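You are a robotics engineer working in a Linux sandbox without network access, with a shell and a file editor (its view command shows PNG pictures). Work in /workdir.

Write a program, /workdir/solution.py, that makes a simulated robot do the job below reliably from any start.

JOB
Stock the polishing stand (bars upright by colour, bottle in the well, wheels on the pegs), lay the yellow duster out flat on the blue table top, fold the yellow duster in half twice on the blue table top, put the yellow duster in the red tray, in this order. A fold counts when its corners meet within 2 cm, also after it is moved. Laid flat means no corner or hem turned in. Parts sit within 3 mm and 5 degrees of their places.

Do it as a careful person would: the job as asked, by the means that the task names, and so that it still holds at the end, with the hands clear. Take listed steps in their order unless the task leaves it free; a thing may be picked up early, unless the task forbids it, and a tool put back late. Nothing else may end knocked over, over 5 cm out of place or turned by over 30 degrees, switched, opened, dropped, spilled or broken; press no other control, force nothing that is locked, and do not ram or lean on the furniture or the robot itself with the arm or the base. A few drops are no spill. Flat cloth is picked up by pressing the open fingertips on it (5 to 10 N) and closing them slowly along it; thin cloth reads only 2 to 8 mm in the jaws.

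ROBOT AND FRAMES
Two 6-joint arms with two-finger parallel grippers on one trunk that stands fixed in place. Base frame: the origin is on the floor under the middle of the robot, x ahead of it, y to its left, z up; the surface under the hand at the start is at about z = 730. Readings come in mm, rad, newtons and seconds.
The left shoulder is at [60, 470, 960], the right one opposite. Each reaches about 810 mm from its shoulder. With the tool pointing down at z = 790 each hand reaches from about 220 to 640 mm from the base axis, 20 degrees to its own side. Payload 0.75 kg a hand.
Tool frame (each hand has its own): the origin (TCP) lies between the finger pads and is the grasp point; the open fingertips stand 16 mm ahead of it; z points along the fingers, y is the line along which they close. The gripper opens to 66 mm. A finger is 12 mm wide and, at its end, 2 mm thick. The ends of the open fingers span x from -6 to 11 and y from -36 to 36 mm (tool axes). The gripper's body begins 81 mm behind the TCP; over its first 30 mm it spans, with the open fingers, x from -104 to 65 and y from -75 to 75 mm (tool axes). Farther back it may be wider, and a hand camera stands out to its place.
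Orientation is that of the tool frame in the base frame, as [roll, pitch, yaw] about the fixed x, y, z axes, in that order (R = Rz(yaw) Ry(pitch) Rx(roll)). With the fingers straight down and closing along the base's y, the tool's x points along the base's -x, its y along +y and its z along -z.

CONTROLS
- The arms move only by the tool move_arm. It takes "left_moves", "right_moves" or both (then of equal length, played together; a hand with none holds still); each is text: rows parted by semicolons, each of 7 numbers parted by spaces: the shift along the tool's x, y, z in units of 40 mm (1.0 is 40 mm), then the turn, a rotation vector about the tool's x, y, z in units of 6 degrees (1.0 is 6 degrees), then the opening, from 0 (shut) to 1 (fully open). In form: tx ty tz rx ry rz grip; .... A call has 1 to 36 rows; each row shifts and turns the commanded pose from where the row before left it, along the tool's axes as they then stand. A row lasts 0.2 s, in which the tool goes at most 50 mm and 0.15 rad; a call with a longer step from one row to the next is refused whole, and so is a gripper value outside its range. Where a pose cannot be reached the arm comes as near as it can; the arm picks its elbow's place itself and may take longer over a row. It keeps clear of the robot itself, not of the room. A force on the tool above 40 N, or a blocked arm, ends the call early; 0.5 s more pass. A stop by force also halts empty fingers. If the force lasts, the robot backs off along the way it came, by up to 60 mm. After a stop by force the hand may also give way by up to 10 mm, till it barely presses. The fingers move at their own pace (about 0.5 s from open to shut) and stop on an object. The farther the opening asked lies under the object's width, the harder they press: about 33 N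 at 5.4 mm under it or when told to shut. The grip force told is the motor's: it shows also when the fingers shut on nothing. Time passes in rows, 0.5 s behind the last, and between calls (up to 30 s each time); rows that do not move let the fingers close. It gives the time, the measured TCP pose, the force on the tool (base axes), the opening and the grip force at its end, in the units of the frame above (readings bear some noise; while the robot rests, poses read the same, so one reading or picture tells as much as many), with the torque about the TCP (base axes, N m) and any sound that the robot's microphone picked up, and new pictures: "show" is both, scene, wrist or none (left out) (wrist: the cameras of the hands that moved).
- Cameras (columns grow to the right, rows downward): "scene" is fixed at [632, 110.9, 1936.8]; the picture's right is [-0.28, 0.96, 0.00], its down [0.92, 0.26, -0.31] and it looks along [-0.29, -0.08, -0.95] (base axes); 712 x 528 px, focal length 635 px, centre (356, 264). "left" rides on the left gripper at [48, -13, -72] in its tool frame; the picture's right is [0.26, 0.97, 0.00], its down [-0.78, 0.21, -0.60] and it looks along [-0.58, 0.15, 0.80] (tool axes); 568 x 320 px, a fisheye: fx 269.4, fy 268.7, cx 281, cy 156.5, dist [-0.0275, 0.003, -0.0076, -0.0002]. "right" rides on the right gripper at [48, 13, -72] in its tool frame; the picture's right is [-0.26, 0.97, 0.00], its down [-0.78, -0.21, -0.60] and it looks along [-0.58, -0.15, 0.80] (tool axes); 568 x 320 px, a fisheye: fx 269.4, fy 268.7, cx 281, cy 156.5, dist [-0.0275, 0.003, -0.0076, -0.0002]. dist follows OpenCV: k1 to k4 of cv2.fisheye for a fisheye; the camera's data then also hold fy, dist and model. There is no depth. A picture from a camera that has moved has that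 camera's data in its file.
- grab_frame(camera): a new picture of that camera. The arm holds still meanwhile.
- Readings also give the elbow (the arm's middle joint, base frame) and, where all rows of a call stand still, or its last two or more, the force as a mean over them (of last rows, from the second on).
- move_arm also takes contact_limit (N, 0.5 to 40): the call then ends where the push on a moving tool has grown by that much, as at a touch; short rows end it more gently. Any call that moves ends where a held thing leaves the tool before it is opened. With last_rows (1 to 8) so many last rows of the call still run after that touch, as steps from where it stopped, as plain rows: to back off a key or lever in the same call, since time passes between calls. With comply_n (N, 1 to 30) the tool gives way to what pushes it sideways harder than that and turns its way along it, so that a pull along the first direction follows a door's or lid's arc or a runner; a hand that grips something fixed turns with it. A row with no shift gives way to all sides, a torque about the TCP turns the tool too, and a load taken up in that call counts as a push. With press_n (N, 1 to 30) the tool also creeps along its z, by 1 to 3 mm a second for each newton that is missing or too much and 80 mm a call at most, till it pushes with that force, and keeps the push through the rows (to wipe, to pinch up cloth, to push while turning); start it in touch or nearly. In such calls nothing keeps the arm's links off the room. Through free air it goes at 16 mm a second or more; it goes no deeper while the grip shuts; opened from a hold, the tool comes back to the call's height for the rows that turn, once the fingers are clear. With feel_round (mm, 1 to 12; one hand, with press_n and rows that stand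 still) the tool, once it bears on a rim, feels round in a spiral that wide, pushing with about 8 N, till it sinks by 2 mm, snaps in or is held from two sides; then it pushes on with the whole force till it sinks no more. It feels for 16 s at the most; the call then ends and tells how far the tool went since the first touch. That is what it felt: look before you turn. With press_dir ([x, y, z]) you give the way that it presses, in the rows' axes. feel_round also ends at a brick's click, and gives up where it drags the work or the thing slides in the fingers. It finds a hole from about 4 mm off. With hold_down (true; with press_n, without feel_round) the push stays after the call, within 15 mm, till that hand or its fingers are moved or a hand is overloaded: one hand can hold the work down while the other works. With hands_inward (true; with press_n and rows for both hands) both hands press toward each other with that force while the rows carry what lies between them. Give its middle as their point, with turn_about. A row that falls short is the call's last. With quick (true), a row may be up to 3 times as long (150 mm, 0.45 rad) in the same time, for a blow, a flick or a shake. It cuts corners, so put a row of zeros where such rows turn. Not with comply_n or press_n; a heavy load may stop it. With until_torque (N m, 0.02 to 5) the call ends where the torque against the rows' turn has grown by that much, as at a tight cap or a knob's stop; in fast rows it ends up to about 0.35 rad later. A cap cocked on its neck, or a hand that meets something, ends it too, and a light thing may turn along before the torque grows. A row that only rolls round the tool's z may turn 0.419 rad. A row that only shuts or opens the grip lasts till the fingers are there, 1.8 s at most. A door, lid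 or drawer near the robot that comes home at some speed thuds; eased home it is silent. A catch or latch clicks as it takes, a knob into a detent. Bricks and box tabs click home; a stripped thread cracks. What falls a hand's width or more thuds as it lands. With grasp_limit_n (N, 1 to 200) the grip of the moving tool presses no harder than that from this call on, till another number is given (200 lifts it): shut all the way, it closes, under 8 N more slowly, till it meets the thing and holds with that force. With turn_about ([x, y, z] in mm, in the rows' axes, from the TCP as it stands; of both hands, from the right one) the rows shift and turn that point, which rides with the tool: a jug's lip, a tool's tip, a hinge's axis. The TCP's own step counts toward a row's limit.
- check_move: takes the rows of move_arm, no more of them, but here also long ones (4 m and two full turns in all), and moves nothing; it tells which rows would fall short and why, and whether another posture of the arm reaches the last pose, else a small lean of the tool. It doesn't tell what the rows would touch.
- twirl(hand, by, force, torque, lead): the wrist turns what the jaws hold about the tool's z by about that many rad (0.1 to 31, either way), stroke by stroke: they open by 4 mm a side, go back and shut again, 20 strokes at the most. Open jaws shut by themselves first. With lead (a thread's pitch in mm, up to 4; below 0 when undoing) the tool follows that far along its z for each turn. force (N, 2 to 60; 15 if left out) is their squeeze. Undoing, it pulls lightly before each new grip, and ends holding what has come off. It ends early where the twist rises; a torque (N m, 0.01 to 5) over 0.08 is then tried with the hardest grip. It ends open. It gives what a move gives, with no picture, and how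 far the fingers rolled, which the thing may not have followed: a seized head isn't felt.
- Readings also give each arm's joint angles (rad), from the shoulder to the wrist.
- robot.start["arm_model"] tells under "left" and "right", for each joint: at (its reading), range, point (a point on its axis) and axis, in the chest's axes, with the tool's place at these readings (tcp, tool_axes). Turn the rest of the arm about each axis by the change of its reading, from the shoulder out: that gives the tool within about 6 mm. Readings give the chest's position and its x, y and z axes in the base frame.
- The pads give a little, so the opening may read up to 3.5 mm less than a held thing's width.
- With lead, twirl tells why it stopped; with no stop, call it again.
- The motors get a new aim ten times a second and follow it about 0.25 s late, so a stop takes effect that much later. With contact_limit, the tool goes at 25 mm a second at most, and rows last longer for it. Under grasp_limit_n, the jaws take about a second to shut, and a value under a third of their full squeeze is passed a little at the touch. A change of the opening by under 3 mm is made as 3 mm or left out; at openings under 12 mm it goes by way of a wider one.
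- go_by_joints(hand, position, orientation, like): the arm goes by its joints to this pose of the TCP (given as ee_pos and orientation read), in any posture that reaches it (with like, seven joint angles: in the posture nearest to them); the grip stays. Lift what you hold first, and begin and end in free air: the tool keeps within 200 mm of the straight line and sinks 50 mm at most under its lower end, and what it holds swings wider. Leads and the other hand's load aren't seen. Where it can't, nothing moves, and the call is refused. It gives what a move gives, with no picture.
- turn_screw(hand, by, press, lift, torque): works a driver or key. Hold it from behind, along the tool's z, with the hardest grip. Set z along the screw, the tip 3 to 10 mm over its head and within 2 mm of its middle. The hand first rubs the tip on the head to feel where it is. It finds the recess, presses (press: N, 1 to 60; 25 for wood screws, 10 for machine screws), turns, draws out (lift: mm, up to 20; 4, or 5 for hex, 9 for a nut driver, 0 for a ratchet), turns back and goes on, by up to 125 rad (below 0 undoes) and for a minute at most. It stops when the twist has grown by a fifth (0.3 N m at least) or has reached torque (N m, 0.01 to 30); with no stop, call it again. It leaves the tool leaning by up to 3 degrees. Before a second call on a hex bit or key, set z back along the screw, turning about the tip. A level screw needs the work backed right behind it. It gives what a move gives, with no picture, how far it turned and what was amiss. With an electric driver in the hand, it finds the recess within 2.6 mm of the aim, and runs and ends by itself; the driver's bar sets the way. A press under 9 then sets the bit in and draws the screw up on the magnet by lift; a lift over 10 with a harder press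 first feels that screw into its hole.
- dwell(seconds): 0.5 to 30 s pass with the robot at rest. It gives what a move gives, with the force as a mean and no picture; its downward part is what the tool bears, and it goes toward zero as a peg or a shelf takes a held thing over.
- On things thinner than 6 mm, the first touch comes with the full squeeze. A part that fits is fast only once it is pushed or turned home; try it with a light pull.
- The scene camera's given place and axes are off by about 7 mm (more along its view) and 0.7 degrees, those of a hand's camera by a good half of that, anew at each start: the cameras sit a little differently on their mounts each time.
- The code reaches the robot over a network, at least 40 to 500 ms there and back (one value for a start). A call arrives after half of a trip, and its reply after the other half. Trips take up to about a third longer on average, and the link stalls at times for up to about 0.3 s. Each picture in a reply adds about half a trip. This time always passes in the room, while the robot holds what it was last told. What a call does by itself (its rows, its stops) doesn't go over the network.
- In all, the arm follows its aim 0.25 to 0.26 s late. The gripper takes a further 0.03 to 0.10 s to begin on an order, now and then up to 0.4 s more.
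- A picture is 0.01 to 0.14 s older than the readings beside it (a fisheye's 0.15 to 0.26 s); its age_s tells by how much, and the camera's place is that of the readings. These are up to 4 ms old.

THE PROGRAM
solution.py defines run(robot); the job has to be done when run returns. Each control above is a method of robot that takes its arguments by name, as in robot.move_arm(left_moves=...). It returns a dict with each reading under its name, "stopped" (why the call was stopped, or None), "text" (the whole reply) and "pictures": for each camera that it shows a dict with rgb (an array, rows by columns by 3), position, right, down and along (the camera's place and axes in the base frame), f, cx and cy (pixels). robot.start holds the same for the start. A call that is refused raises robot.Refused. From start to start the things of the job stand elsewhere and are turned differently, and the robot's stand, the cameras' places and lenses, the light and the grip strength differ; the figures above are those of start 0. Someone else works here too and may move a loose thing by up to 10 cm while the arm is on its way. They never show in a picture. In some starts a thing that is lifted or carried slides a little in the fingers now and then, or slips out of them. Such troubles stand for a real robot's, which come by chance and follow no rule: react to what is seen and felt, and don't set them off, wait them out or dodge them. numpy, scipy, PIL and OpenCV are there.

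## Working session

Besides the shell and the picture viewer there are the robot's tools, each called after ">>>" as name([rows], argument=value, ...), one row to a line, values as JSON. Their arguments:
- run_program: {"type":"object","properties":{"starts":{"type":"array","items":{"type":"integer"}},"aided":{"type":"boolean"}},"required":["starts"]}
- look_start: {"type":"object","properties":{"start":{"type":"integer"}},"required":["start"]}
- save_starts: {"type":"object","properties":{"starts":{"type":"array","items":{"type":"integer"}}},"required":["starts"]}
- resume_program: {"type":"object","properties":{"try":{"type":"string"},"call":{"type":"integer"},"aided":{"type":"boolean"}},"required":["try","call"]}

Start 0 reads:
time: 0.0
left_ee_pos: [376.5, 179.4, 978.0]
left_orientation: [3.131, -0.01, 3.138]
left_contact_force: [0.2, -0.2, 0.6]
left_ft_torque: [0.02, 0.0, 0.01]
left_width: 65.9
left_gripper_force: 0.1
left_joint angles: [0.744, 0.272, 0.0, 1.484, 0.0, 1.401, 0.74]
left_elbow: [161.9, 377.1, 1232.8]
right_ee_pos: [271.5, -97.1, 1078.4]
right_orientation: [-3.129, -0.009, -3.136]
right_contact_force: [-0.4, 0.0, 0.5]
right_ft_torque: [-0.01, -0.01, 0.01]
right_width: 65.9
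right_gripper_force: 0.1
right_joint angles: [1.054, 0.262, 0.0, 1.162, 0.002, 1.733, 1.049]
right_elbow: [127.0, -351.9, 1234.0]
chest position: [-0.1, 0.1, 959.9]
chest axes: [[1.0, 0.0, 0.0], [0.0, 1.0, 0.0], [0.0, 0.0, 1.0]]
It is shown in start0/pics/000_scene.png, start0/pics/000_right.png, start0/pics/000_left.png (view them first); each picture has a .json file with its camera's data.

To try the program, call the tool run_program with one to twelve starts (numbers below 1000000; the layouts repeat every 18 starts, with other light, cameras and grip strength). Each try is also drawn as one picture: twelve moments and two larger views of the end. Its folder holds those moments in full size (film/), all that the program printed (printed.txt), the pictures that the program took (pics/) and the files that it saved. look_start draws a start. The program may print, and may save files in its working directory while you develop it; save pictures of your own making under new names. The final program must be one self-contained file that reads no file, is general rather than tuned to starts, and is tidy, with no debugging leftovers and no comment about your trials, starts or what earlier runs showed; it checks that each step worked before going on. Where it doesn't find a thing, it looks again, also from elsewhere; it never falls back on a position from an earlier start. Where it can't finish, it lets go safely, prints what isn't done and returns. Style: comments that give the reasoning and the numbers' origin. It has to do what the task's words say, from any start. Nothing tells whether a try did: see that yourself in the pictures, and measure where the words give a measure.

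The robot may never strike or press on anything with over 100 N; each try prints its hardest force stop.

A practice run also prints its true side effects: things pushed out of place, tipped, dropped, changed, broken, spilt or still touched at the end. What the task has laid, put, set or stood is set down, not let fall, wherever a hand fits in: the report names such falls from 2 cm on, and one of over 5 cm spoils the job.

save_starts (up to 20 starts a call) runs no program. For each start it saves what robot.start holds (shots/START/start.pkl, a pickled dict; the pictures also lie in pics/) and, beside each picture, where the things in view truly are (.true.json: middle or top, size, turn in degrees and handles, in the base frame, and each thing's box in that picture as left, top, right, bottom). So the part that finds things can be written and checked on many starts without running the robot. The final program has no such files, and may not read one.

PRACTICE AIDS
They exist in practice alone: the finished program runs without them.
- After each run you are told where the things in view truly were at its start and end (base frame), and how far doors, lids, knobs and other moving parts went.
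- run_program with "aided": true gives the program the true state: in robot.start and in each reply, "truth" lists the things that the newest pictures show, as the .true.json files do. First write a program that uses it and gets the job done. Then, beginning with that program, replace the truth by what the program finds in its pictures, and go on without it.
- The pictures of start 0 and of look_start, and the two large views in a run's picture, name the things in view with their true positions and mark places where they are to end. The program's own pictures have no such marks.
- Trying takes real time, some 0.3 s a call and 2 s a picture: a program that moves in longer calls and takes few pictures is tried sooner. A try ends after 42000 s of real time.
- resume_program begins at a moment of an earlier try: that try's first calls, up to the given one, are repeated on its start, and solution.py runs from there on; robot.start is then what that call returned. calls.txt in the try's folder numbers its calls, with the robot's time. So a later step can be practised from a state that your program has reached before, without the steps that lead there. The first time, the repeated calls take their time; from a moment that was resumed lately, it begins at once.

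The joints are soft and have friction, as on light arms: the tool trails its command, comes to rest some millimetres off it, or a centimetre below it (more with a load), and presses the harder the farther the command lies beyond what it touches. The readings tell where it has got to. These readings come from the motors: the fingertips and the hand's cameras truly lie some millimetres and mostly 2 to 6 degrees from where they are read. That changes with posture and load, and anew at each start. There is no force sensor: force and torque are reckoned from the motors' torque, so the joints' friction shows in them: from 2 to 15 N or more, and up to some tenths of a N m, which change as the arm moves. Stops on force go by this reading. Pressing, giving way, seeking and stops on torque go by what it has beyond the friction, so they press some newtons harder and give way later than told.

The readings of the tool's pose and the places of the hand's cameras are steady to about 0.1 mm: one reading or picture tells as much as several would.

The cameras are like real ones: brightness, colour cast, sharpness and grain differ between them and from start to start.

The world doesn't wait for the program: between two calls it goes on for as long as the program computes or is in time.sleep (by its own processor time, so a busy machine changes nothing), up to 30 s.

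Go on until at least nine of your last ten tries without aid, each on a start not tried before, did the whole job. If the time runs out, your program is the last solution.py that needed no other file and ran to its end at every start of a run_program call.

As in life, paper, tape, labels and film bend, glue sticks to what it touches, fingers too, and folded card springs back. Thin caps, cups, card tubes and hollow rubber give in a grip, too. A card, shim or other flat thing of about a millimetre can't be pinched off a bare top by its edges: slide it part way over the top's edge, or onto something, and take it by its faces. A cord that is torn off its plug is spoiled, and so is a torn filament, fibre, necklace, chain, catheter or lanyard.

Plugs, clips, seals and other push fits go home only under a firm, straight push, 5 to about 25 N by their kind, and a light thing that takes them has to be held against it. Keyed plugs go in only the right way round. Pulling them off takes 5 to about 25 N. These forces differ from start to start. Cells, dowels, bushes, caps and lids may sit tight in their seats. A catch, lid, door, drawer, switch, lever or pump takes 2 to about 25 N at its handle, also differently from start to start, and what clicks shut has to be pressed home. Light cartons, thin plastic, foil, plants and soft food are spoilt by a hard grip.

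```bash
cd /workdir; ls -laR . | head -50; cat start0/pics/*.json; nproc; free -g; python3 -c "import cv2, scipy, numpy; print(cv2.__version__, scipy.__version__, numpy.__version__)"
```

```text
.:
total 16
drwxr-xr-x  4 agent agent 4096 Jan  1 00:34 .
drwxr-xr-x 22 root  root  4096 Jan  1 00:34 ..
drwxr-xr-x  2 agent agent 4096 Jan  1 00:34 pics
drwxr-xr-x  3 agent agent 4096 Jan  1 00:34 start0

./pics:
total 8
drwxr-xr-x 2 agent agent 4096 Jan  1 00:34 .
drwxr-xr-x 4 agent agent 4096 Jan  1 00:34 ..

./start0:
total 12
drwxr-xr-x 3 agent agent 4096 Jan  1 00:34 .
drwxr-xr-x 4 agent agent 4096 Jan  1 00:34 ..
drwxr-xr-x 2 agent agent 4096 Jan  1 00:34 pics

./start0/pics:
total 956
drwxr-xr-x 2 agent agent   4096 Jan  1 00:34 .
drwxr-xr-x 3 agent agent   4096 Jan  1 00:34 ..
-rw-r--r-- 1 agent agent    273 Jan  1  1970 000_left.json
-rw-r--r-- 1 agent agent 225237 Jan  1  1970 000_left.png
-rw-r--r-- 1 agent agent    275 Jan  1  1970 000_right.json
-rw-r--r-- 1 agent agent 246084 Jan  1  1970 000_right.png
-rw-r--r-- 1 agent agent    196 Jan  1  1970 000_scene.json
-rw-r--r-- 1 agent agent 479371 Jan  1  1970 000_scene.png
{"position": [328.7, 166.6, 1050.6], "right": [-0.2539, 0.9671, 0.0146], "down": [0.7827, 0.1966, 0.5906], "along": [0.5684, 0.1614, -0.8068], "f": 269.4, "cx": 281.0, "cy": 156.5, "fy": 268.7, "dist": [-0.0275, 0.003, -0.0076, -0.0002], "model": "fisheye", "age_s": 0.163}{"position": [223.5, -83.9, 1150.4], "right": [0.2502, 0.9681, -0.0125], "down": [0.7822, -0.1945, 0.5919], "along": [0.5706, -0.1578, -0.8059], "f": 269.4, "cx": 281.0, "cy": 156.5, "fy": 268.7, "dist": [-0.0275, 0.003, -0.0076, -0.0002], "model": "fisheye", "age_s": 0.239}{"position": [632.0, 110.9, 1936.8], "right": [-0.2754, 0.9613, 0.0], "down": [0.9154, 0.2623, -0.3054], "along":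 [-0.2936, -0.0841, -0.9522], "f": 635.1, "cx": 356.0, "cy": 264.0, "age_s": 0.133}2
               total        used        free      shared  buff/cache   available
Mem:               3           0           3           0           0           3
Swap:              0           0           0
4.12.0 1.16.1 2.3.5
```

View /workdir/start0/pics/000_scene.png

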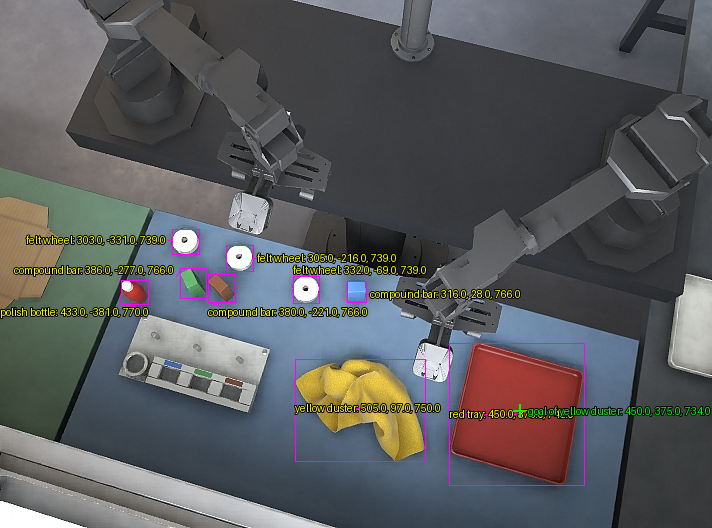

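View /workdir/start0/pics/000_left.png

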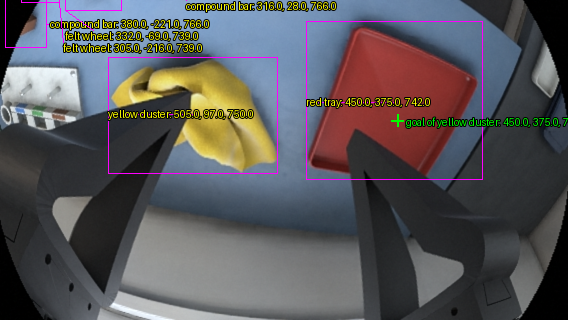

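View /workdir/start0/pics/000_right.png

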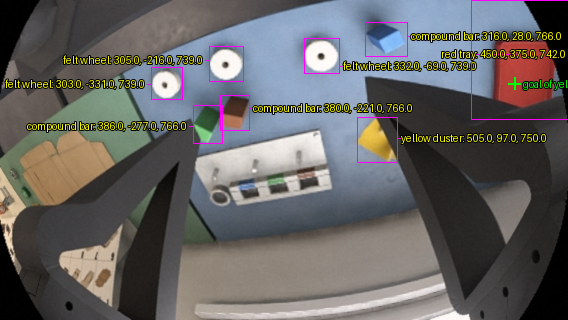

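>>> save_starts(starts=[0,1,2,3,4,5,6,7,8,9,10,11,12,13,14,15,16,17])

```text
shots/0: start.pkl, pics/000_scene.true.json, pics/000_right.true.json, pics/000_left.true.json
shots/1: start.pkl, pics/000_scene.true.json, pics/000_right.true.json, pics/000_left.true.json
shots/2: start.pkl, pics/000_scene.true.json, pics/000_right.true.json, pics/000_left.true.json
shots/3: start.pkl, pics/000_scene.true.json, pics/000_right.true.json, pics/000_left.true.json
shots/4: start.pkl, pics/000_scene.true.json, pics/000_right.true.json, pics/000_left.true.json
shots/5: start.pkl, pics/000_scene.true.json, pics/000_right.true.json, pics/000_left.true.json
shots/6: start.pkl, pics/000_scene.true.json, pics/000_right.true.json, pics/000_left.true.json
shots/7: start.pkl, pics/000_scene.true.json, pics/000_right.true.json, pics/000_left.true.json
shots/8: start.pkl, pics/000_scene.true.json, pics/000_right.true.json, pics/000_left.true.json
shots/9: start.pkl, pics/000_scene.true.json, pics/000_right.true.json, pics/000_left.true.json
shots/10: start.pkl, pics/000_scene.true.json, pics/000_right.true.json, pics/000_left.true.json
shots/11: start.pkl, pics/000_scene.true.json, pics/000_right.true.json, pics/000_left.true.json
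shots/12: start.pkl, pics/000_scene.true.json, pics/000_right.true.json, pics/000_left.true.json
shots/13: start.pkl, pics/000_scene.true.json, pics/000_right.true.json, pics/000_left.true.json
shots/14: start.pkl, pics/000_scene.true.json, pics/000_right.true.json, pics/000_left.true.json
shots/15: start.pkl, pics/000_scene.true.json, pics/000_right.true.json, pics/000_left.true.json
shots/16: start.pkl, pics/000_scene.true.json, pics/000_right.true.json, pics/000_left.true.json
shots/17: start.pkl, pics/000_scene.true.json, pics/000_right.true.json, pics/000_left.true.json
```

>>> look_start(start=1)

```text
time: 0.0
left_ee_pos: [339.7, 96.3, 1043.8]
left_orientation: [3.129, -0.009, 3.14]
left_contact_force: [-0.4, -1.6, 0.5]
left_ft_torque: [0.0, 0.03, -0.01]
left_width: 66.0
left_gripper_force: 0.1
left_joint angles: [0.929, 0.4, 0.0, 1.07, 0.0, 1.688, 0.925]
left_elbow: [163.0, 333.1, 1212.8]
right_ee_pos: [346.7, -232.8, 1029.6]
right_orientation: [-3.133, -0.009, 3.142]
right_contact_force: [-0.2, 0.5, 0.0]
right_ft_torque: [-0.02, -0.01, 0.0]
right_width: 66.0
right_gripper_force: 0.1
right_joint angles: [0.691, 0.054, 0.0, 1.607, 0.0, 1.494, 0.689]
right_elbow: [118.0, -422.0, 1255.9]
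chest position: [0.1, -0.0, 960.0]
chest axes: [[1.0, 0.0004, 0.0], [-0.0004, 1.0, 0.0], [0.0, 0.0, 1.0]]
pictures: runs/002_start1/pics/000_scene.png, runs/002_start1/pics/000_right.png, runs/002_start1/pics/000_left.png
```

```bash
cd /workdir; ls -R shots/0; python3 - <<'E'
import pickle,json
s=pickle.load(open('shots/0/start.pkl','rb'))
for k,v in s.items():
    if k=='pictures':
        for c,p in v.items(): print(c,{a:(b.shape if a=='rgb' else b) for a,b in p.items()})
    else: print(k,repr(v))
print(open('shots/0/pics/000_scene.true.json').read())
E
```

```text
shots/0:
pics
start.pkl

shots/0/pics:
000_left.json
000_left.png
000_left.true.json
000_right.json
000_right.png
000_right.true.json
000_scene.json
000_scene.png
000_scene.true.json
stopped None
text 'time: 0.0\nleft_ee_pos: [376.5, 179.4, 978.0]\nleft_orientation: [3.131, -0.01, 3.138]\nleft_contact_force: [0.2, -0.2, 0.6]\nleft_ft_torque: [0.02, 0.0, 0.01]\nleft_width: 65.9\nleft_gripper_force: 0.1\nleft_joint angles: [0.744, 0.272, 0.0, 1.484, 0.0, 1.401, 0.74]\nleft_elbow: [161.9, 377.1, 1232.8]\nright_ee_pos: [271.5, -97.1, 1078.4]\nright_orientation: [-3.129, -0.009, -3.136]\nright_contact_force: [-0.4, 0.0, 0.5]\nright_ft_torque: [-0.01, -0.01, 0.01]\nright_width: 65.9\nright_gripper_force: 0.1\nright_joint angles: [1.054, 0.262, 0.0, 1.162, 0.002, 1.733, 1.049]\nright_elbow: [127.0, -351.9, 1234.0]\nchest position: [-0.1, 0.1, 959.9]\nchest axes: [[1.0, 0.0, 0.0], [0.0, 1.0, 0.0], [0.0, 0.0, 1.0]]'
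time 0.0
left_ee_pos [376.5, 179.4, 978.0]
left_orientation [3.131, -0.01, 3.138]
left_contact_force [0.2, -0.2, 0.6]
left_ft_torque [0.02, 0.0, 0.01]
left_width 65.9
left_gripper_force 0.1
left_joint angles [0.744, 0.272, 0.0, 1.484, 0.0, 1.401, 0.74]
left_elbow [161.9, 377.1, 1232.8]
right_ee_pos [271.5, -97.1, 1078.4]
right_orientation [-3.129, -0.009, -3.136]
right_contact_force [-0.4, 0.0, 0.5]
right_ft_torque [-0.01, -0.01, 0.01]
right_width 65.9
right_gripper_force 0.1
right_joint angles [1.054, 0.262, 0.0, 1.162, 0.002, 1.733, 1.049]
right_elbow [127.0, -351.9, 1234.0]
chest position [-0.1, 0.1, 959.9]
chest axes [[1.0, 0.0, 0.0], [0.0, 1.0, 0.0], [0.0, 0.0, 1.0]]
scene {'position': array([ 632. ,  110.9, 1936.8]), 'right': array([-0.2754,  0.9613,  0.    ]), 'down': array([ 0.9154,  0.2623, -0.3054]), 'along': array([-0.2936, -0.0841, -0.9522]), 'f': 635.1, 'cx': 356.0, 'cy': 264.0, 'age_s': 0.133, 'rgb': (528, 712, 3)}
right {'position': array([ 223.5,  -83.9, 1150.4]), 'right': array([ 0.2502,  0.9681, -0.0125]), 'down': array([ 0.7822, -0.1945,  0.5919]), 'along': array([ 0.5706, -0.1578, -0.8059]), 'f': 269.4, 'cx': 281.0, 'cy': 156.5, 'fy': 268.7, 'dist': array([-0.0275,  0.003 , -0.0076, -0.0002]), 'model': 'fisheye', 'age_s': 0.239, 'rgb': (320, 568, 3)}
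left {'position': array([ 328.7,  166.6, 1050.6]), 'right': array([-0.2539,  0.9671,  0.0146]), 'down': array([0.7827, 0.1966, 0.5906]), 'along': array([ 0.5684,  0.1614, -0.8068]), 'f': 269.4, 'cx': 281.0, 'cy': 156.5, 'fy': 268.7, 'dist': array([-0.0275,  0.003 , -0.0076, -0.0002]), 'model': 'fisheye', 'age_s': 0.163, 'rgb': (320, 568, 3)}
arm_model {'left': {'at': [0.74316, 0.2721, 0.0, 1.48353, 0.0, 1.40098, 0.73932], 'range': [[-3.05433, 3.05433], [-1.81514, 1.22173], [0.0, 0.0], [0.03491, 3.10669], [-3.05433, 3.05433], [-1.8326, 2.19911], [-3.05433, 3.05433]], 'point': [[60.0, 470.0, -48.0], [60.0, 470.0, 0.0], [60.0, 470.0, 0.0], [161.6, 376.6, 273.0], [306.4, 243.6, 236.2], [378.8, 177.1, 217.9], [377.6, 178.2, 113.1]], 'axis': [[0.0, 0.0, -1.0], [0.6766, 0.7364, 0.0], [0.0, 0.0, 0.0], [0.6766, 0.7364, 0.0], [-0.7239, 0.6651, 0.1837], [0.6766, 0.7364, 0.0], [0.011, -0.0101, 0.9999]], 'slides': [False, False, False, False, False, False, False], 'tcp': [376.6, 179.2, 18.1], 'tool_axes': [[-0.9999, 0.0029, 0.0102], [0.003, 0.9999, 0.0101], [-0.0102, 0.0101, -0.9999]]}, 'right': {'at': [1.05453, 0.2618, 0.0, 1.16291, 0.00157, 1.73241, 1.04859], 'range': [[-3.05433, 3.05433], [-1.81514, 1.22173], [0.0, 0.0], [0.03491, 3.10669], [-3.05433, 3.05433], [-1.8326, 2.19911], [-3.05433, 3.05433]], 'point': [[60.0, -470.0, -48.1], [60.0, -470.0, 0.0], [60.0, -470.0, 0.0], [126.7, -352.5, 274.4], [224.4, -180.4, 303.5], [273.3, -94.3, 318.0], [272.3, -95.7, 213.3]], 'axis': [[0.0, 0.0, 1.0], [-0.8696, 0.4937, 0.0], [0.0, 0.0, 0.0], [-0.8696, 0.4937, 0.0], [0.4884, 0.8604, 0.1455], [-0.8697, 0.4935, 0.0015], [-0.009, -0.0127, -0.9999]], 'slides': [False, False, False, False, False, False, False], 'tcp': [271.5, -96.9, 118.3], 'tool_axes': [[-1.0, -0.0053, 0.0083], [-0.0054, 0.9999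, -0.0127], [-0.0082, -0.0127, -0.9999]]}}
{"time_s": 0.0, "things": [{"name": "compound bar", "centre": [380.0, -221.0, 766.0], "size": [34.0, 22.0, 72.0], "yaw": -118.0, "tilt": 0, "foot_top_z": [730.0, 802.0], "box": [208, 274, 235, 302]}, {"name": "compound bar", "centre": [386.0, -277.0, 766.0], "size": [34.0, 22.0, 72.0], "yaw": 44.0, "tilt": 0, "foot_top_z": [730.0, 802.0], "box": [180, 268, 206, 298]}, {"name": "compound bar", "centre": [316.0, 28.0, 766.0], "size": [34.0, 22.0, 72.0], "yaw": 109.0, "tilt": 0, "foot_top_z": [730.0, 802.0], "box": [347, 281, 366, 302]}, {"name": "felt wheel", "centre": [332.0, -69.0, 739.0], "size": [50.0, 50.0, 18.0], "yaw": 58.0, "tilt": 0, "foot_top_z": [730.0, 748.0], "box": [293, 276, 319, 303]}, {"name": "felt wheel", "centre": [305.0, -216.0, 739.0], "size": [50.0, 50.0, 18.0], "yaw": 76.0, "tilt": 0, "foot_top_z": [730.0, 748.0], "box": [226, 245, 253, 271]}, {"name": "felt wheel", "centre": [303.0, -331.0, 739.0], "size": [50.0, 50.0, 18.0], "yaw": 110.0, "tilt": 0, "foot_top_z": [730.0, 748.0], "box": [172, 229, 199, 254]}, {"name": "polish bottle", "centre": [433.0, -381.0, 770.0], "size": [32.0, 32.0, 80.0], "yaw": -48.0, "tilt": 0, "foot_top_z": [730.0, 810.0], "box": [121, 280, 148, 304]}, {"name": "yellow duster", "centre": [505.0, 97.0, 750.0], "corners": [[442.0, 60.0, 760.0], [508.0, -37.0, 733.0], [595.0, 180.0, 740.0], [557.0, 225.0, 731.0]], "top_z": 799.0, "own_corners": [[527.0, 59.0, 731.0], [508.0, -37.0, 733.0], [458.0, 104.0, 799.0], [561.0, 197.0, 731.0]], "lies_open": 0.3, "box": [295, 359, 425, 461]}, {"name": "blue table top", "top": [493.0, 80.0, 730.0], "size": [980.0, 465.0], "yaw": 90.0}, {"name": "red tray", "top": [450.0, 375.0, 734.0], "size": [200.0, 200.0], "yaw": 90.0}, {"name": "red tray",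 "centre": [450.0, 375.0, 742.0], "size": [210.0, 210.0, 25.0], "yaw": -90.0, "tilt": 0, "foot_top_z": [730.0, 755.0], "box": [449, 343, 584, 485]}]}
```

```bash
cd /workdir; mkdir -p v; python3 - <<'E'
import pickle,json,numpy as np,cv2
ims=[pickle.load(open(f'shots/{i}/start.pkl','rb'))['pictures']['scene']['rgb'] for i in range(18)]
for k in range(3):
    a=ims[k*6:k*6+6]
    m=np.vstack([np.hstack(a[0:2]),np.hstack(a[2:4]),np.hstack(a[4:6])])
    cv2.imwrite(f'v/m{k}.png',m[:,:,::-1])
E
```

```text
(no output)
```

View /workdir/v/m0.png

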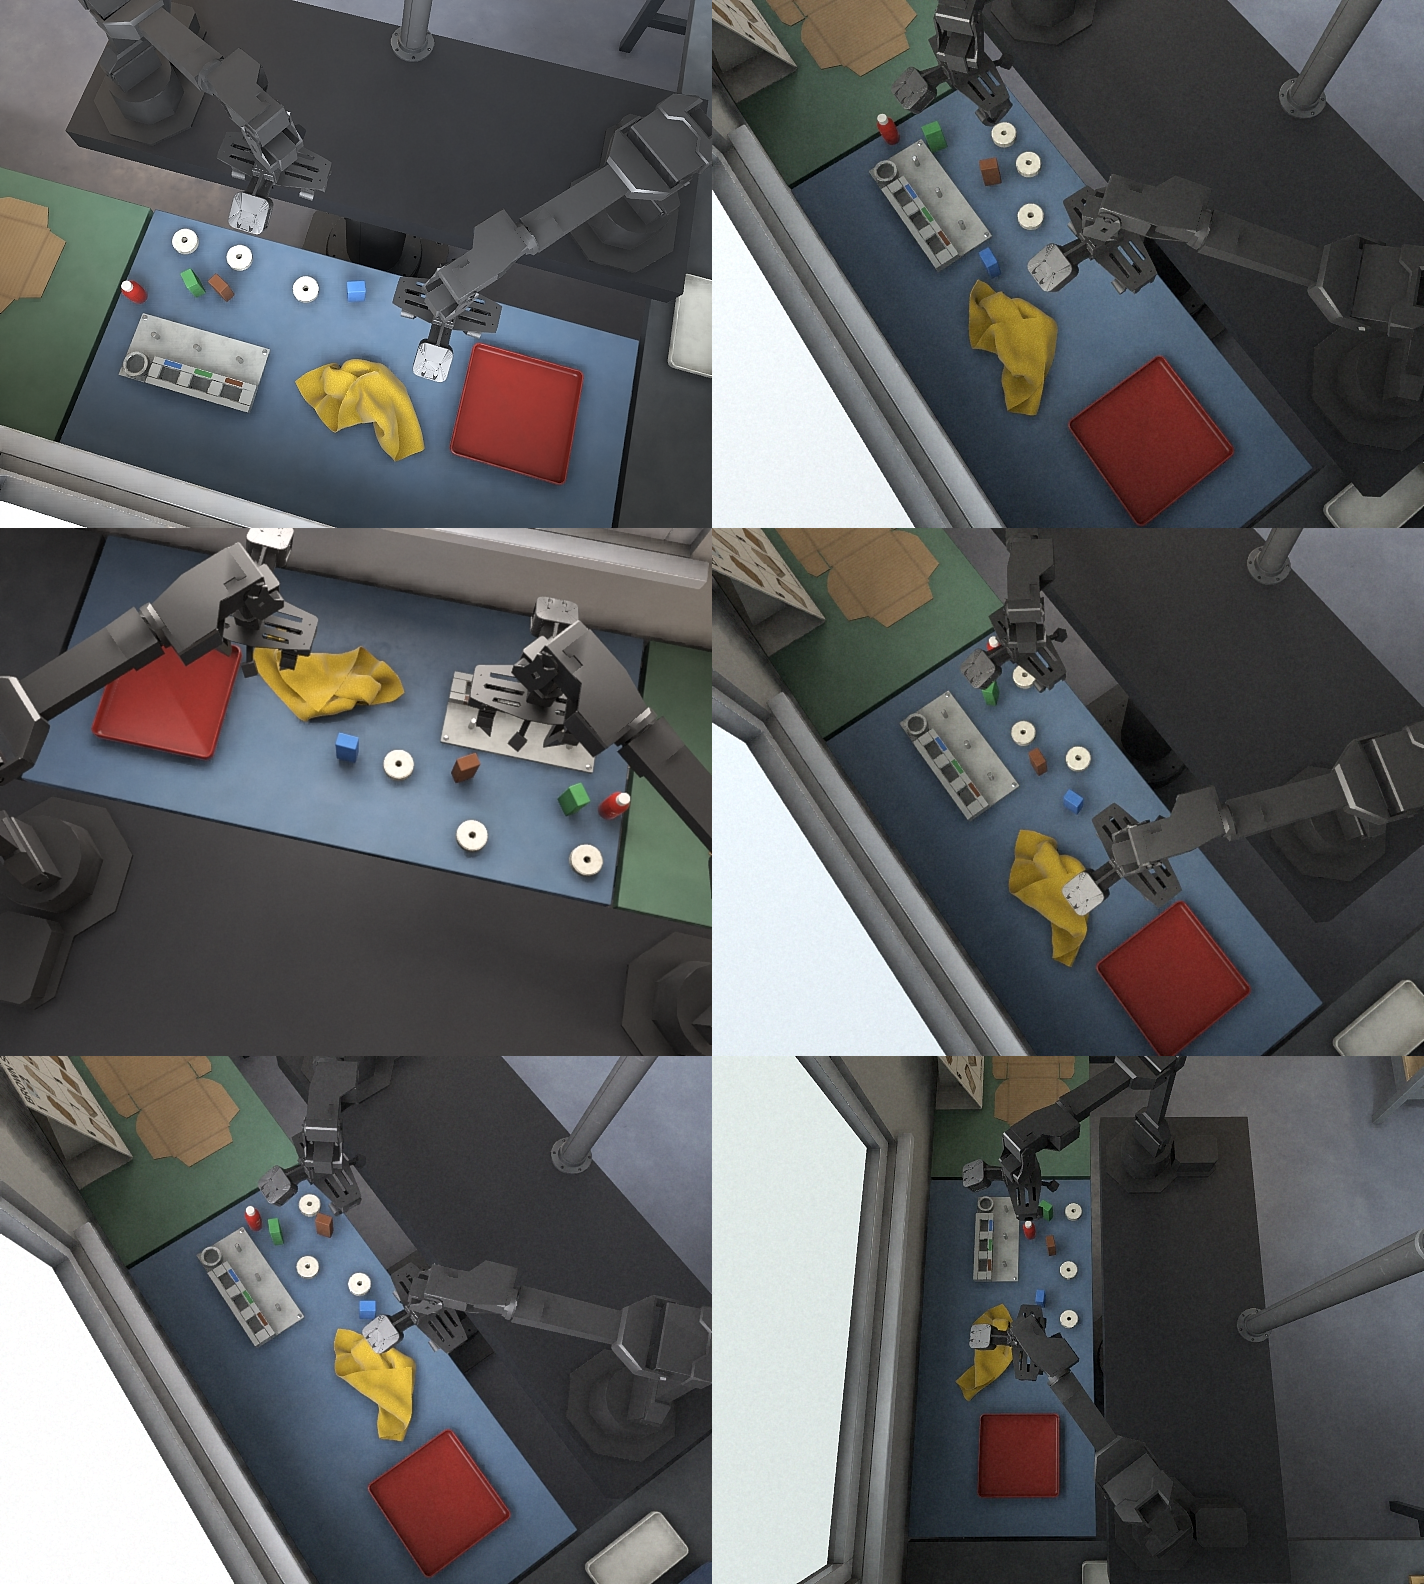

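View /workdir/v/m1.png

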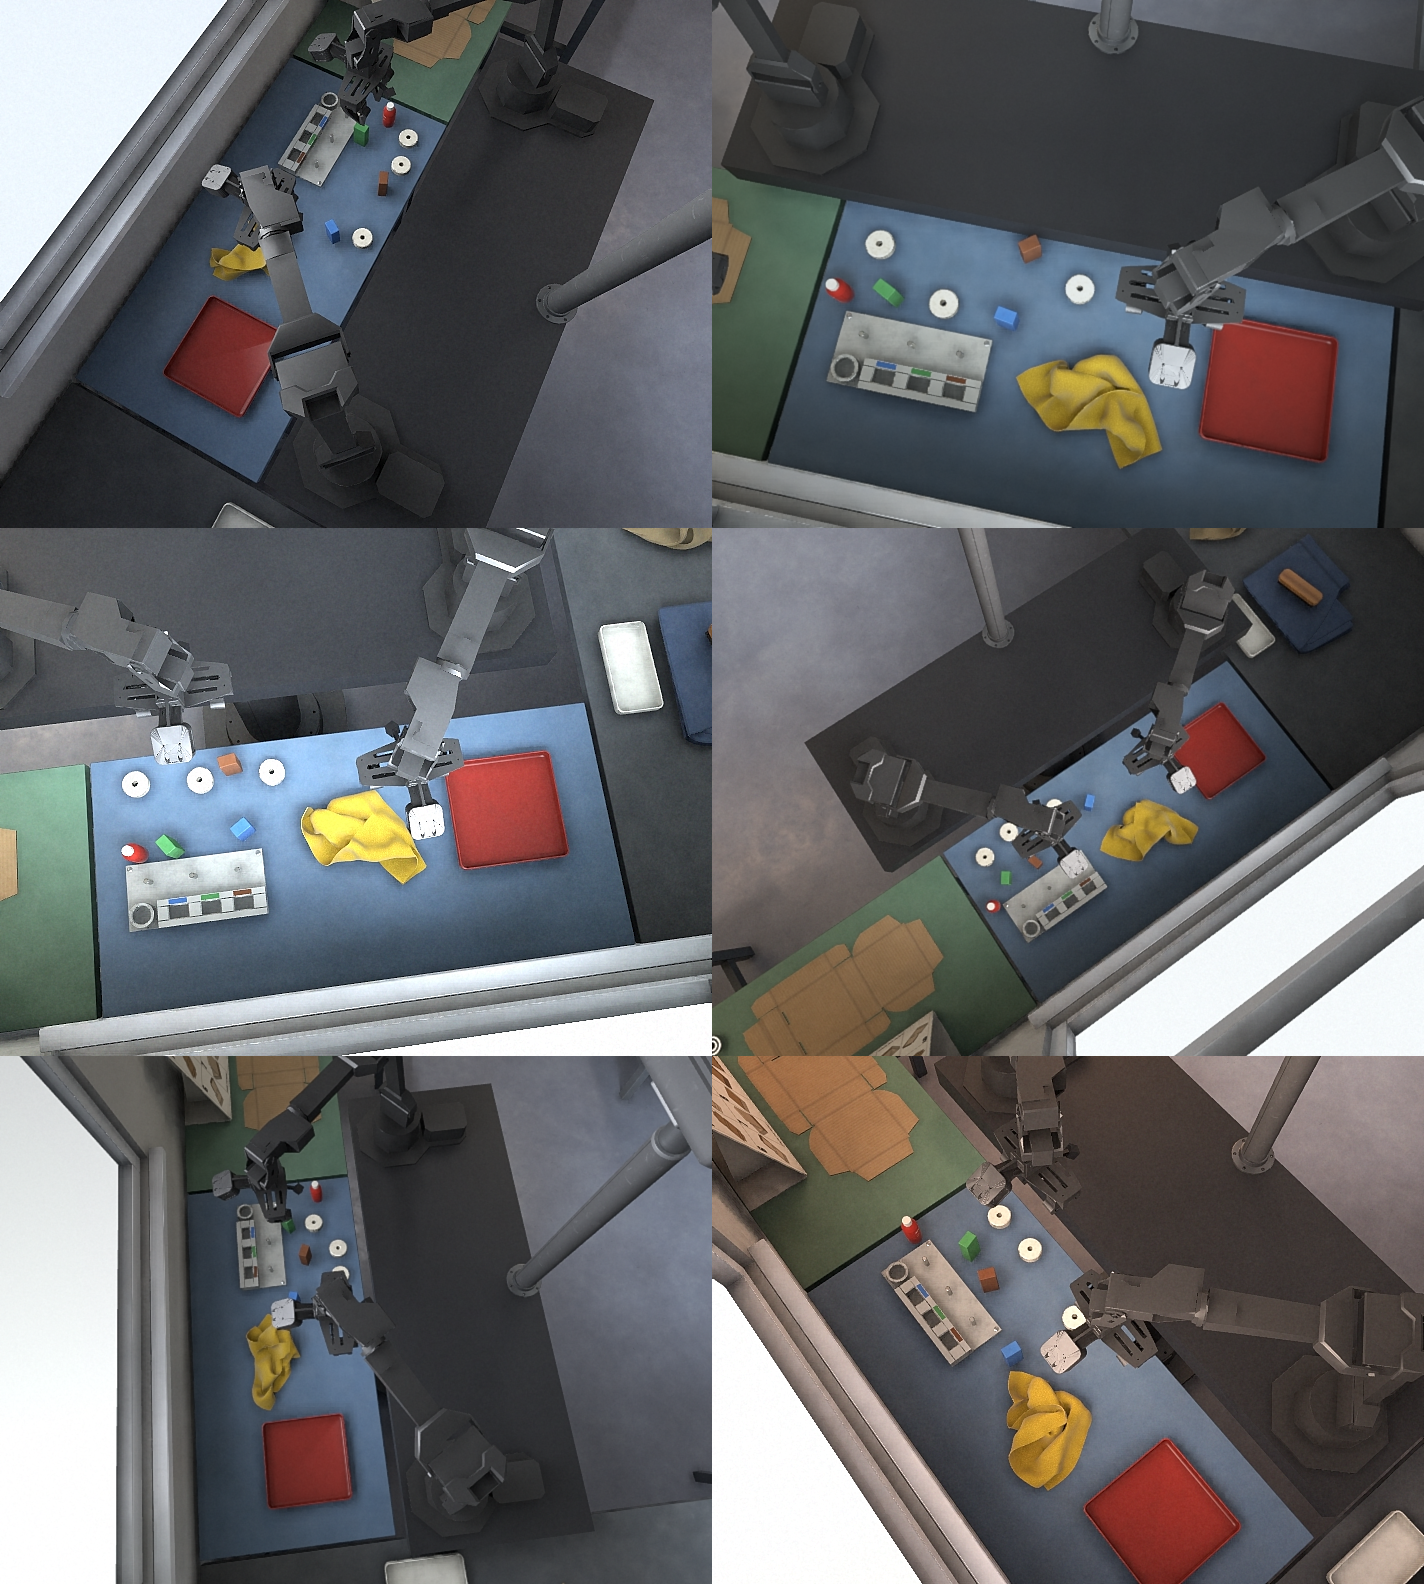

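View /workdir/v/m2.png

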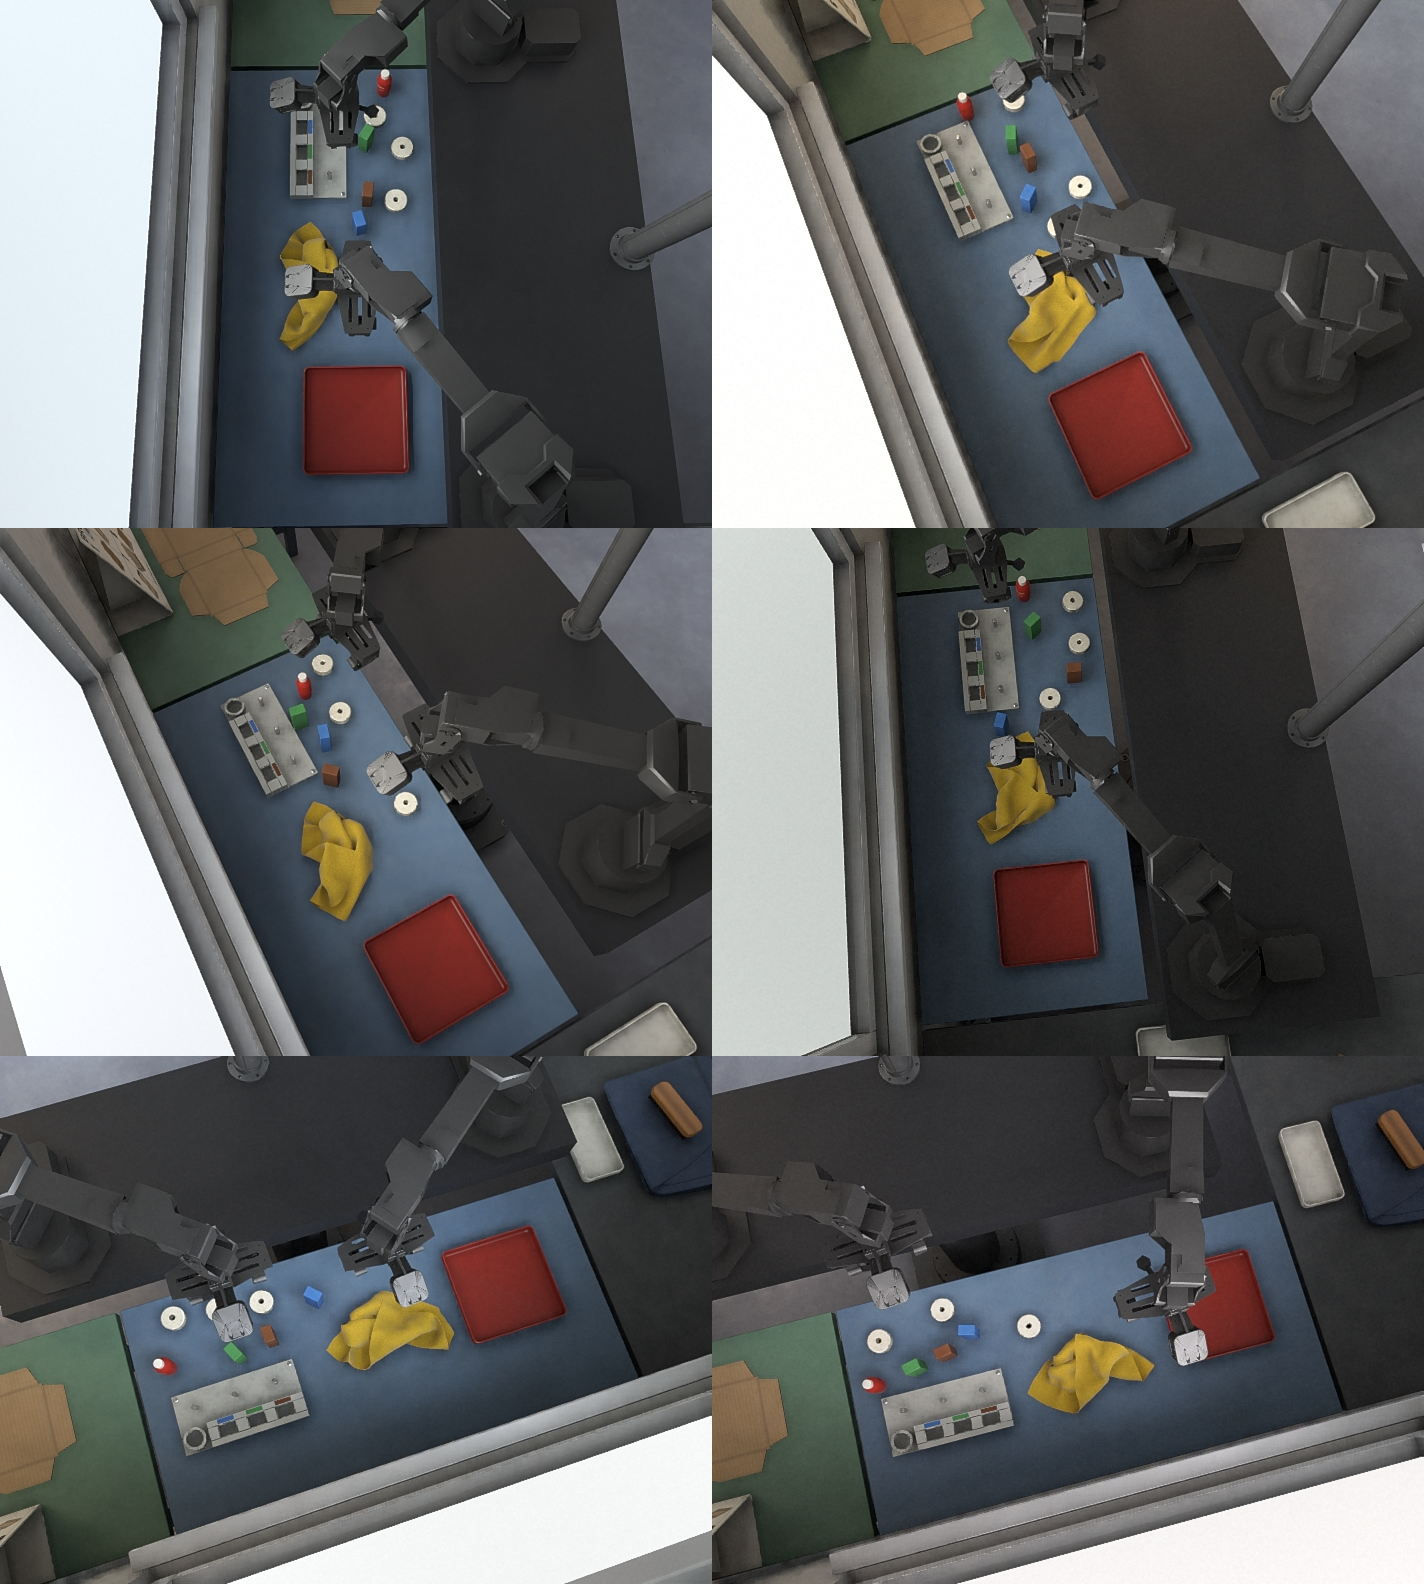

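```bash
cd /workdir; python3 - <<'E'
import json,pickle
for i in range(18):
    t=json.load(open(f'shots/{i}/pics/000_scene.true.json'))['things']
    s=pickle.load(open(f'shots/{i}/start.pkl','rb'))
    print('==',i, s['scene']['position'], s['scene']['f'], s['chest position'])
    o=''
    for x in t:
        n=x['name']
        if n=='yellow duster': o+=f"\n duster {x['centre']} own {x['own_corners']} open {x['lies_open']}\n"
        elif 'centre' in x: o+=f" {n.split()[-1]}{[int(v) for v in x['centre'][:2]]}"+(f"y{x['yaw']:.0f}" if n in('compound bar','red tray') else '')+(f"{x['size']}" if i<2 or n=='red tray' else '')
        else: o+=f" {n}{x['top']}{x['size']}{x['yaw']}"
    print(o)
E
```

```text
Traceback (most recent call last):
  File "<stdin>", line 5, in <module>
KeyError: 'scene'
```

```bash
cd /workdir; python3 - <<'E'
import json,pickle
for i in range(18):
    t=json.load(open(f'shots/{i}/pics/000_scene.true.json'))['things']
    s=pickle.load(open(f'shots/{i}/start.pkl','rb'))
    p=s['pictures']
    print('==',i, p['scene']['position'], p['scene']['f'], s['chest position'],p['right']['f'],p['right']['dist'],p['right']['rgb'].shape)
    o=''
    for x in t:
        n=x['name']
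        if n=='yellow duster': o+=f"\n duster {x['centre']} own {x['own_corners']} open {x['lies_open']}\n"
        elif 'centre' in x: o+=f" {n.split()[-1]}{[int(v) for v in x['centre'][:2]]}"+(f"y{x['yaw']:.0f}" if n in('compound bar','red tray') else '')+(f"{x['size']}" if i<2 or n=='red tray' else '')
        elif n!='red tray': o+=f" {n}{x['top']}{x['size']}{x['yaw']}"
    print(o.replace('.0',''))
E
```

```text
== 0 [ 632.   110.9 1936.8] 635.1 [-0.1, 0.1, 959.9] 269.4 [-0.0275  0.003  -0.0076 -0.0002] (320, 568, 3)
 bar[380, -221]y-118[34, 22, 72] bar[386, -277]y44[34, 22, 72] bar[316, 28]y109[34, 22, 72] wheel[332, -69][50, 50, 18] wheel[305, -216][50, 50, 18] wheel[303, -331][50, 50, 18] bottle[433, -381][32, 32, 80]
 duster [505, 97, 750] own [[527, 59, 731], [508, -37, 733], [458, 104, 799], [561, 197, 731]] open 0.3
 blue table top[493, 80, 730][980, 465]90 tray[450, 375]y-90[210, 210, 25]
== 1 [ 552.9  293.6 1899.7] 650.9 [0.1, -0.0, 960.0] 269.4 [-0.0275  0.003  -0.0076 -0.0002] (320, 568, 3)
 bar[346, -251]y-25[34, 22, 72] bar[393, -380]y-12[34, 22, 72] bar[450, -95]y85[34, 22, 72] wheel[331, -138][50, 50, 18] wheel[270, -233][50, 50, 18] wheel[272, -318][50, 50, 18] bottle[460, -449][32, 32, 80]
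 duster [494, 43, 746] own [[521, 18, 731], [486, -81, 769], [434, 42, 763], [547, 149, 731]] open 0.29
 blue table top[442, 30, 730][980, 465]90 tray[400, 325]y-90[210, 210, 25]
== 2 [ -13.6    4.6 1891.8] 712.2 [0.2, 0.0, 959.8] 269.4 [-0.0275  0.003  -0.0076 -0.0002] (320, 568, 3)
 bar[365, -97]y-58 bar[350, -277]y-146 bar[358, 100]y-93 wheel[356, 11] wheel[262, -129] wheel[262, -318] bottle[355, -344]
 duster [482, 165, 745] own [[507, 137, 731], [481, 27, 754], [413, 162, 759], [507, 285, 731]] open 0.32
 blue table top[442, 130, 730][980, 465]90 tray[400, 425]y-90[210, 210, 25]
== 3 [ 558.9  358.9 1926.3] 610.4 [0.0, -0.1, 959.8] 269.4 [-0.0275  0.003  -0.0076 -0.0002] (320, 568, 3)
 bar[408, 40]y84 bar[397, -142]y-137 bar[400, 148]y-72 wheel[334, 77] wheel[392, -36] wheel[315, -138] bottle[335, -211]
 duster [527, 267, 745] own [[549, 229, 731], [515, 124, 733], [478, 260, 764], [602, 371, 731]] open 0.3
 blue table top[492, 230, 730][980, 465]90 tray[450, 525]y-90[210, 210, 25]
== 4 [ 542.4  283.1 1941.7] 569.4 [0.0, -0.0, 959.8] 269.4 [-0.0275  0.003  -0.0076 -0.0002] (320, 568, 3)
 bar[313, -194]y-53 bar[411, -243]y65 bar[345, 22]y-35 wheel[321, -43] wheel[394, -142] wheel[308, -267] bottle[435, -299]
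 duster [404, 155, 745] own [[432, 129, 731], [417, 13, 736], [339, 176, 763], [452, 263, 731]] open 0.3
 blue table top[493, 130, 730][980, 465]90 tray[450, 425]y-90[210, 210, 25]
== 5 [ 271.8  208.7 1943.7] 439.2 [0.0, 0.0, 960.0] 269.4 [-0.0275  0.003  -0.0076 -0.0002] (320, 568, 3)
 bar[318, -245]y-79 bar[332, -351]y146 bar[345, -90]y83 wheel[267, -38] wheel[268, -180] wheel[254, -360] bottle[379, -293]
 duster [478, 50, 744] own [[484, 11, 731], [457, -85, 732], [430, 81, 763], [550, 176, 731]] open 0.3
 blue table top[442, 30, 730][980, 465]90 tray[400, 325]y-90[210, 210, 25]
== 6 [  75.8  415.  1891.7] 497.8 [0.0, -0.1, 960.0] 269.4 [-0.0275  0.003  -0.0076 -0.0002] (320, 568, 3)
 bar[270, -117]y112 bar[383, -219]y-3 bar[321, 54]y-34 wheel[253, 27] wheel[255, -198] wheel[274, -278] bottle[344, -304]
 duster [466, 169, 747] own [[489, 138, 731], [419, 59, 762], [417, 203, 785], [535, 276, 731]] open 0.24
 blue table top[442, 130, 730][980, 465]90 tray[400, 425]y-90[210, 210, 25]
== 7 [ 518.6   52.7 1916.8] 689.7 [-0.1, 0.0, 959.9] 269.4 [-0.0275  0.003  -0.0076 -0.0002] (320, 568, 3)
 bar[200, -67]y-53 bar[324, -287]y-116 bar[327, -80]y-99 wheel[246, 30] wheel[318, -196] wheel[236, -333] bottle[335, -372]
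 duster [428, 96, 746] own [[445, 62, 731], [417, -46, 733], [407, 166, 766], [493, 189, 731]] open 0.31
 blue table top[393, 80, 730][980, 465]90 flap[328, -587] wing[424, -685] tray[350, 375]y-90[210, 210, 25] lid[328, -688] wing[232, -685] ear[434, -795]
== 8 [ 621.3  142.1 1940.2] 625.7 [0.1, 0.2, 960.0] 269.4 [-0.0275  0.003  -0.0076 -0.0002] (320, 568, 3)
 bar[299, -40]y-81 bar[442, -165]y36 bar[427, -28]y-56 wheel[317, 35] wheel[316, -105] wheel[308, -229] bottle[445, -232]
 duster [459, 188, 746] own [[466, 164, 731], [401, 98, 770], [427, 219, 760], [536, 281, 731]] open 0.31
 blue table top[492, 180, 730][980, 465]90 tray[450, 475]y-90[210, 210, 25]
== 9 [ 503.1 -259.  2272.8] 554.1 [0.1, 0.1, 960.1] 269.4 [-0.0275  0.003  -0.0076 -0.0002] (320, 568, 3)
 bar[372, -272]y15 bar[363, -360]y-35 bar[322, -59]y-48 wheel[277, -144] wheel[259, -286] wheel[280, -378] bottle[404, -430]
 duster [470, 35, 748] own [[487, 1, 731], [444, -106, 731], [395, 50, 757], [547, 127, 731]] open 0.32
 blue table top[442, 30, 730][980, 465]90 tray[400, 325]y-90[210, 210, 25]
== 10 [ 255.5  324.4 1932.7] 452.3 [0.2, 0.1, 959.9] 269.4 [-0.0275  0.003  -0.0076 -0.0002] (320, 568, 3)
 bar[349, -169]y67 bar[390, -274]y-53 bar[391, -39]y-106 wheel[259, -108] wheel[256, -188] wheel[317, -275] bottle[299, -360]
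 duster [465, 96, 748] own [[476, 79, 731], [472, -24, 731], [410, 77, 790], [485, 240, 731]] open 0.27
 blue table top[442, 80, 730][980, 465]90
== 11 [ 555.4  329.6 1923.4] 612.9 [0.0, -0.0, 959.9] 269.4 [-0.0275  0.003  -0.0076 -0.0002] (320, 568, 3)
 bar[374, -143]y156 bar[361, -228]y18 bar[430, 13]y-6 wheel[282, 23] wheel[260, -155] wheel[264, -259] bottle[434, -336]
 duster [459, 155, 748] own [[474, 131, 731], [453, 35, 754], [429, 178, 804], [534, 258, 731]] open 0.31
 blue table top[442, 130, 730][980, 465]90 tray[400, 425]y-90[210, 210, 25]
== 12 [ 355.8  263.  1927.8] 567.2 [-0.0, -0.1, 960.1] 269.4 [-0.0275  0.003  -0.0076 -0.0002] (320, 568, 3)
 bar[317, -146]y-97 bar[318, -277]y-119 bar[337, -82]y106 wheel[254, -140] wheel[236, -265] wheel[296, -342] bottle[274, -411]
 duster [437, 41, 744] own [[463, 10, 731], [443, -96, 733], [366, 31, 746], [494, 161, 731]] open 0.28
 blue table top[393, 30, 730][980, 465]90 tray[350, 325]y-90[210, 210, 25]
== 13 [ 512.   417.  1911.7] 582.3 [-0.1, -0.2, 960.0] 269.4 [-0.0275  0.003  -0.0076 -0.0002] (320, 568, 3)
 bar[331, -152]y-89 bar[346, -207]y66 bar[370, -64]y-139 wheel[334, 11] wheel[254, -54] wheel[299, -312] bottle[408, -325]
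 duster [420, 159, 748] own [[432, 133, 731], [394, 35, 732], [372, 189, 760], [495, 254, 731]] open 0.32
 blue table top[442, 130, 730][980, 465]90 tray[400, 425]y-90[210, 210, 25]
== 14 [ 606.9  479.3 1890.6] 565.3 [0.1, -0.2, 960.2] 269.4 [-0.0275  0.003  -0.0076 -0.0002] (320, 568, 3)
 bar[445, 32]y137 bar[444, -128]y-6 bar[417, -54]y-107 wheel[330, 157] wheel[351, -107] wheel[327, -242] bottle[398, -195]
 duster [512, 187, 750] own [[528, 154, 734], [502, 55, 733], [471, 214, 771], [568, 287, 731]] open 0.3
 blue table top[493, 180, 730][980, 465]90 tray[450, 475]y-90[210, 210, 25]
== 15 [ 361.3  401.6 2262.6] 685.3 [0.2, -0.1, 959.8] 269.4 [-0.0275  0.003  -0.0076 -0.0002] (320, 568, 3)
 bar[278, -211]y-1 bar[360, -339]y-139 bar[455, -104]y71 wheel[338, -164] wheel[256, -295] wheel[259, -405] bottle[374, -437]
 duster [432, 44, 746] own [[447, 15, 731], [398, -89, 746], [387, 67, 766], [510, 132, 731]] open 0.31
 blue table top[442, 30, 730][980, 465]90 tray[400, 325]y-90[210, 210, 25] flap[378, -637]
== 16 [ 604.3  -35.5 1923.8] 576.5 [-0.1, -0.2, 960.1] 269.4 [-0.0275  0.003  -0.0076 -0.0002] (320, 568, 3)
 bar[360, -129]y3 bar[372, -204]y-154 bar[310, -19]y-135 wheel[278, -126] wheel[266, -218] wheel[254, -313] bottle[352, -348]
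 duster [416, 105, 744] own [[435, 77, 731], [417, -27, 731], [353, 119, 752], [447, 214, 732]] open 0.32
 blue table top[442, 80, 730][980, 465]90 tray[400, 375]y-90[210, 210, 25]
== 17 [ 579.9  163.2 1944.6] 564.4 [-0.0, -0.0, 960.0] 269.4 [-0.0275  0.003  -0.0076 -0.0002] (320, 568, 3)
 bar[407, -51]y-80 bar[421, -119]y-76 bar[377, 6]y-104 wheel[392, 130] wheel[311, -42] wheel[343, -187] bottle[435, -209]
 duster [508, 230, 747] own [[535, 212, 731], [530, 92, 731], [436, 221, 767], [556, 346, 731]] open 0.3
 blue table top[493, 230, 730][980, 465]90 tray[450, 525]y-90[210, 210, 25]
```

```bash
cd /workdir; python3 - <<'E'
import pickle,json,numpy as np,cv2
s=pickle.load(open('shots/7/start.pkl','rb'))
a=s['pictures']['scene']['rgb'][220:430,100:330]
b=pickle.load(open('shots/0/start.pkl','rb'))['pictures']['right']['rgb'][30:240,130:360]
m=np.hstack([a,b])
cv2.imwrite('v/a.png',cv2.resize(m,None,fx=3.4,fy=3.4,interpolation=cv2.INTER_CUBIC)[:,:,::-1])
E
```

```text
(no output)
```

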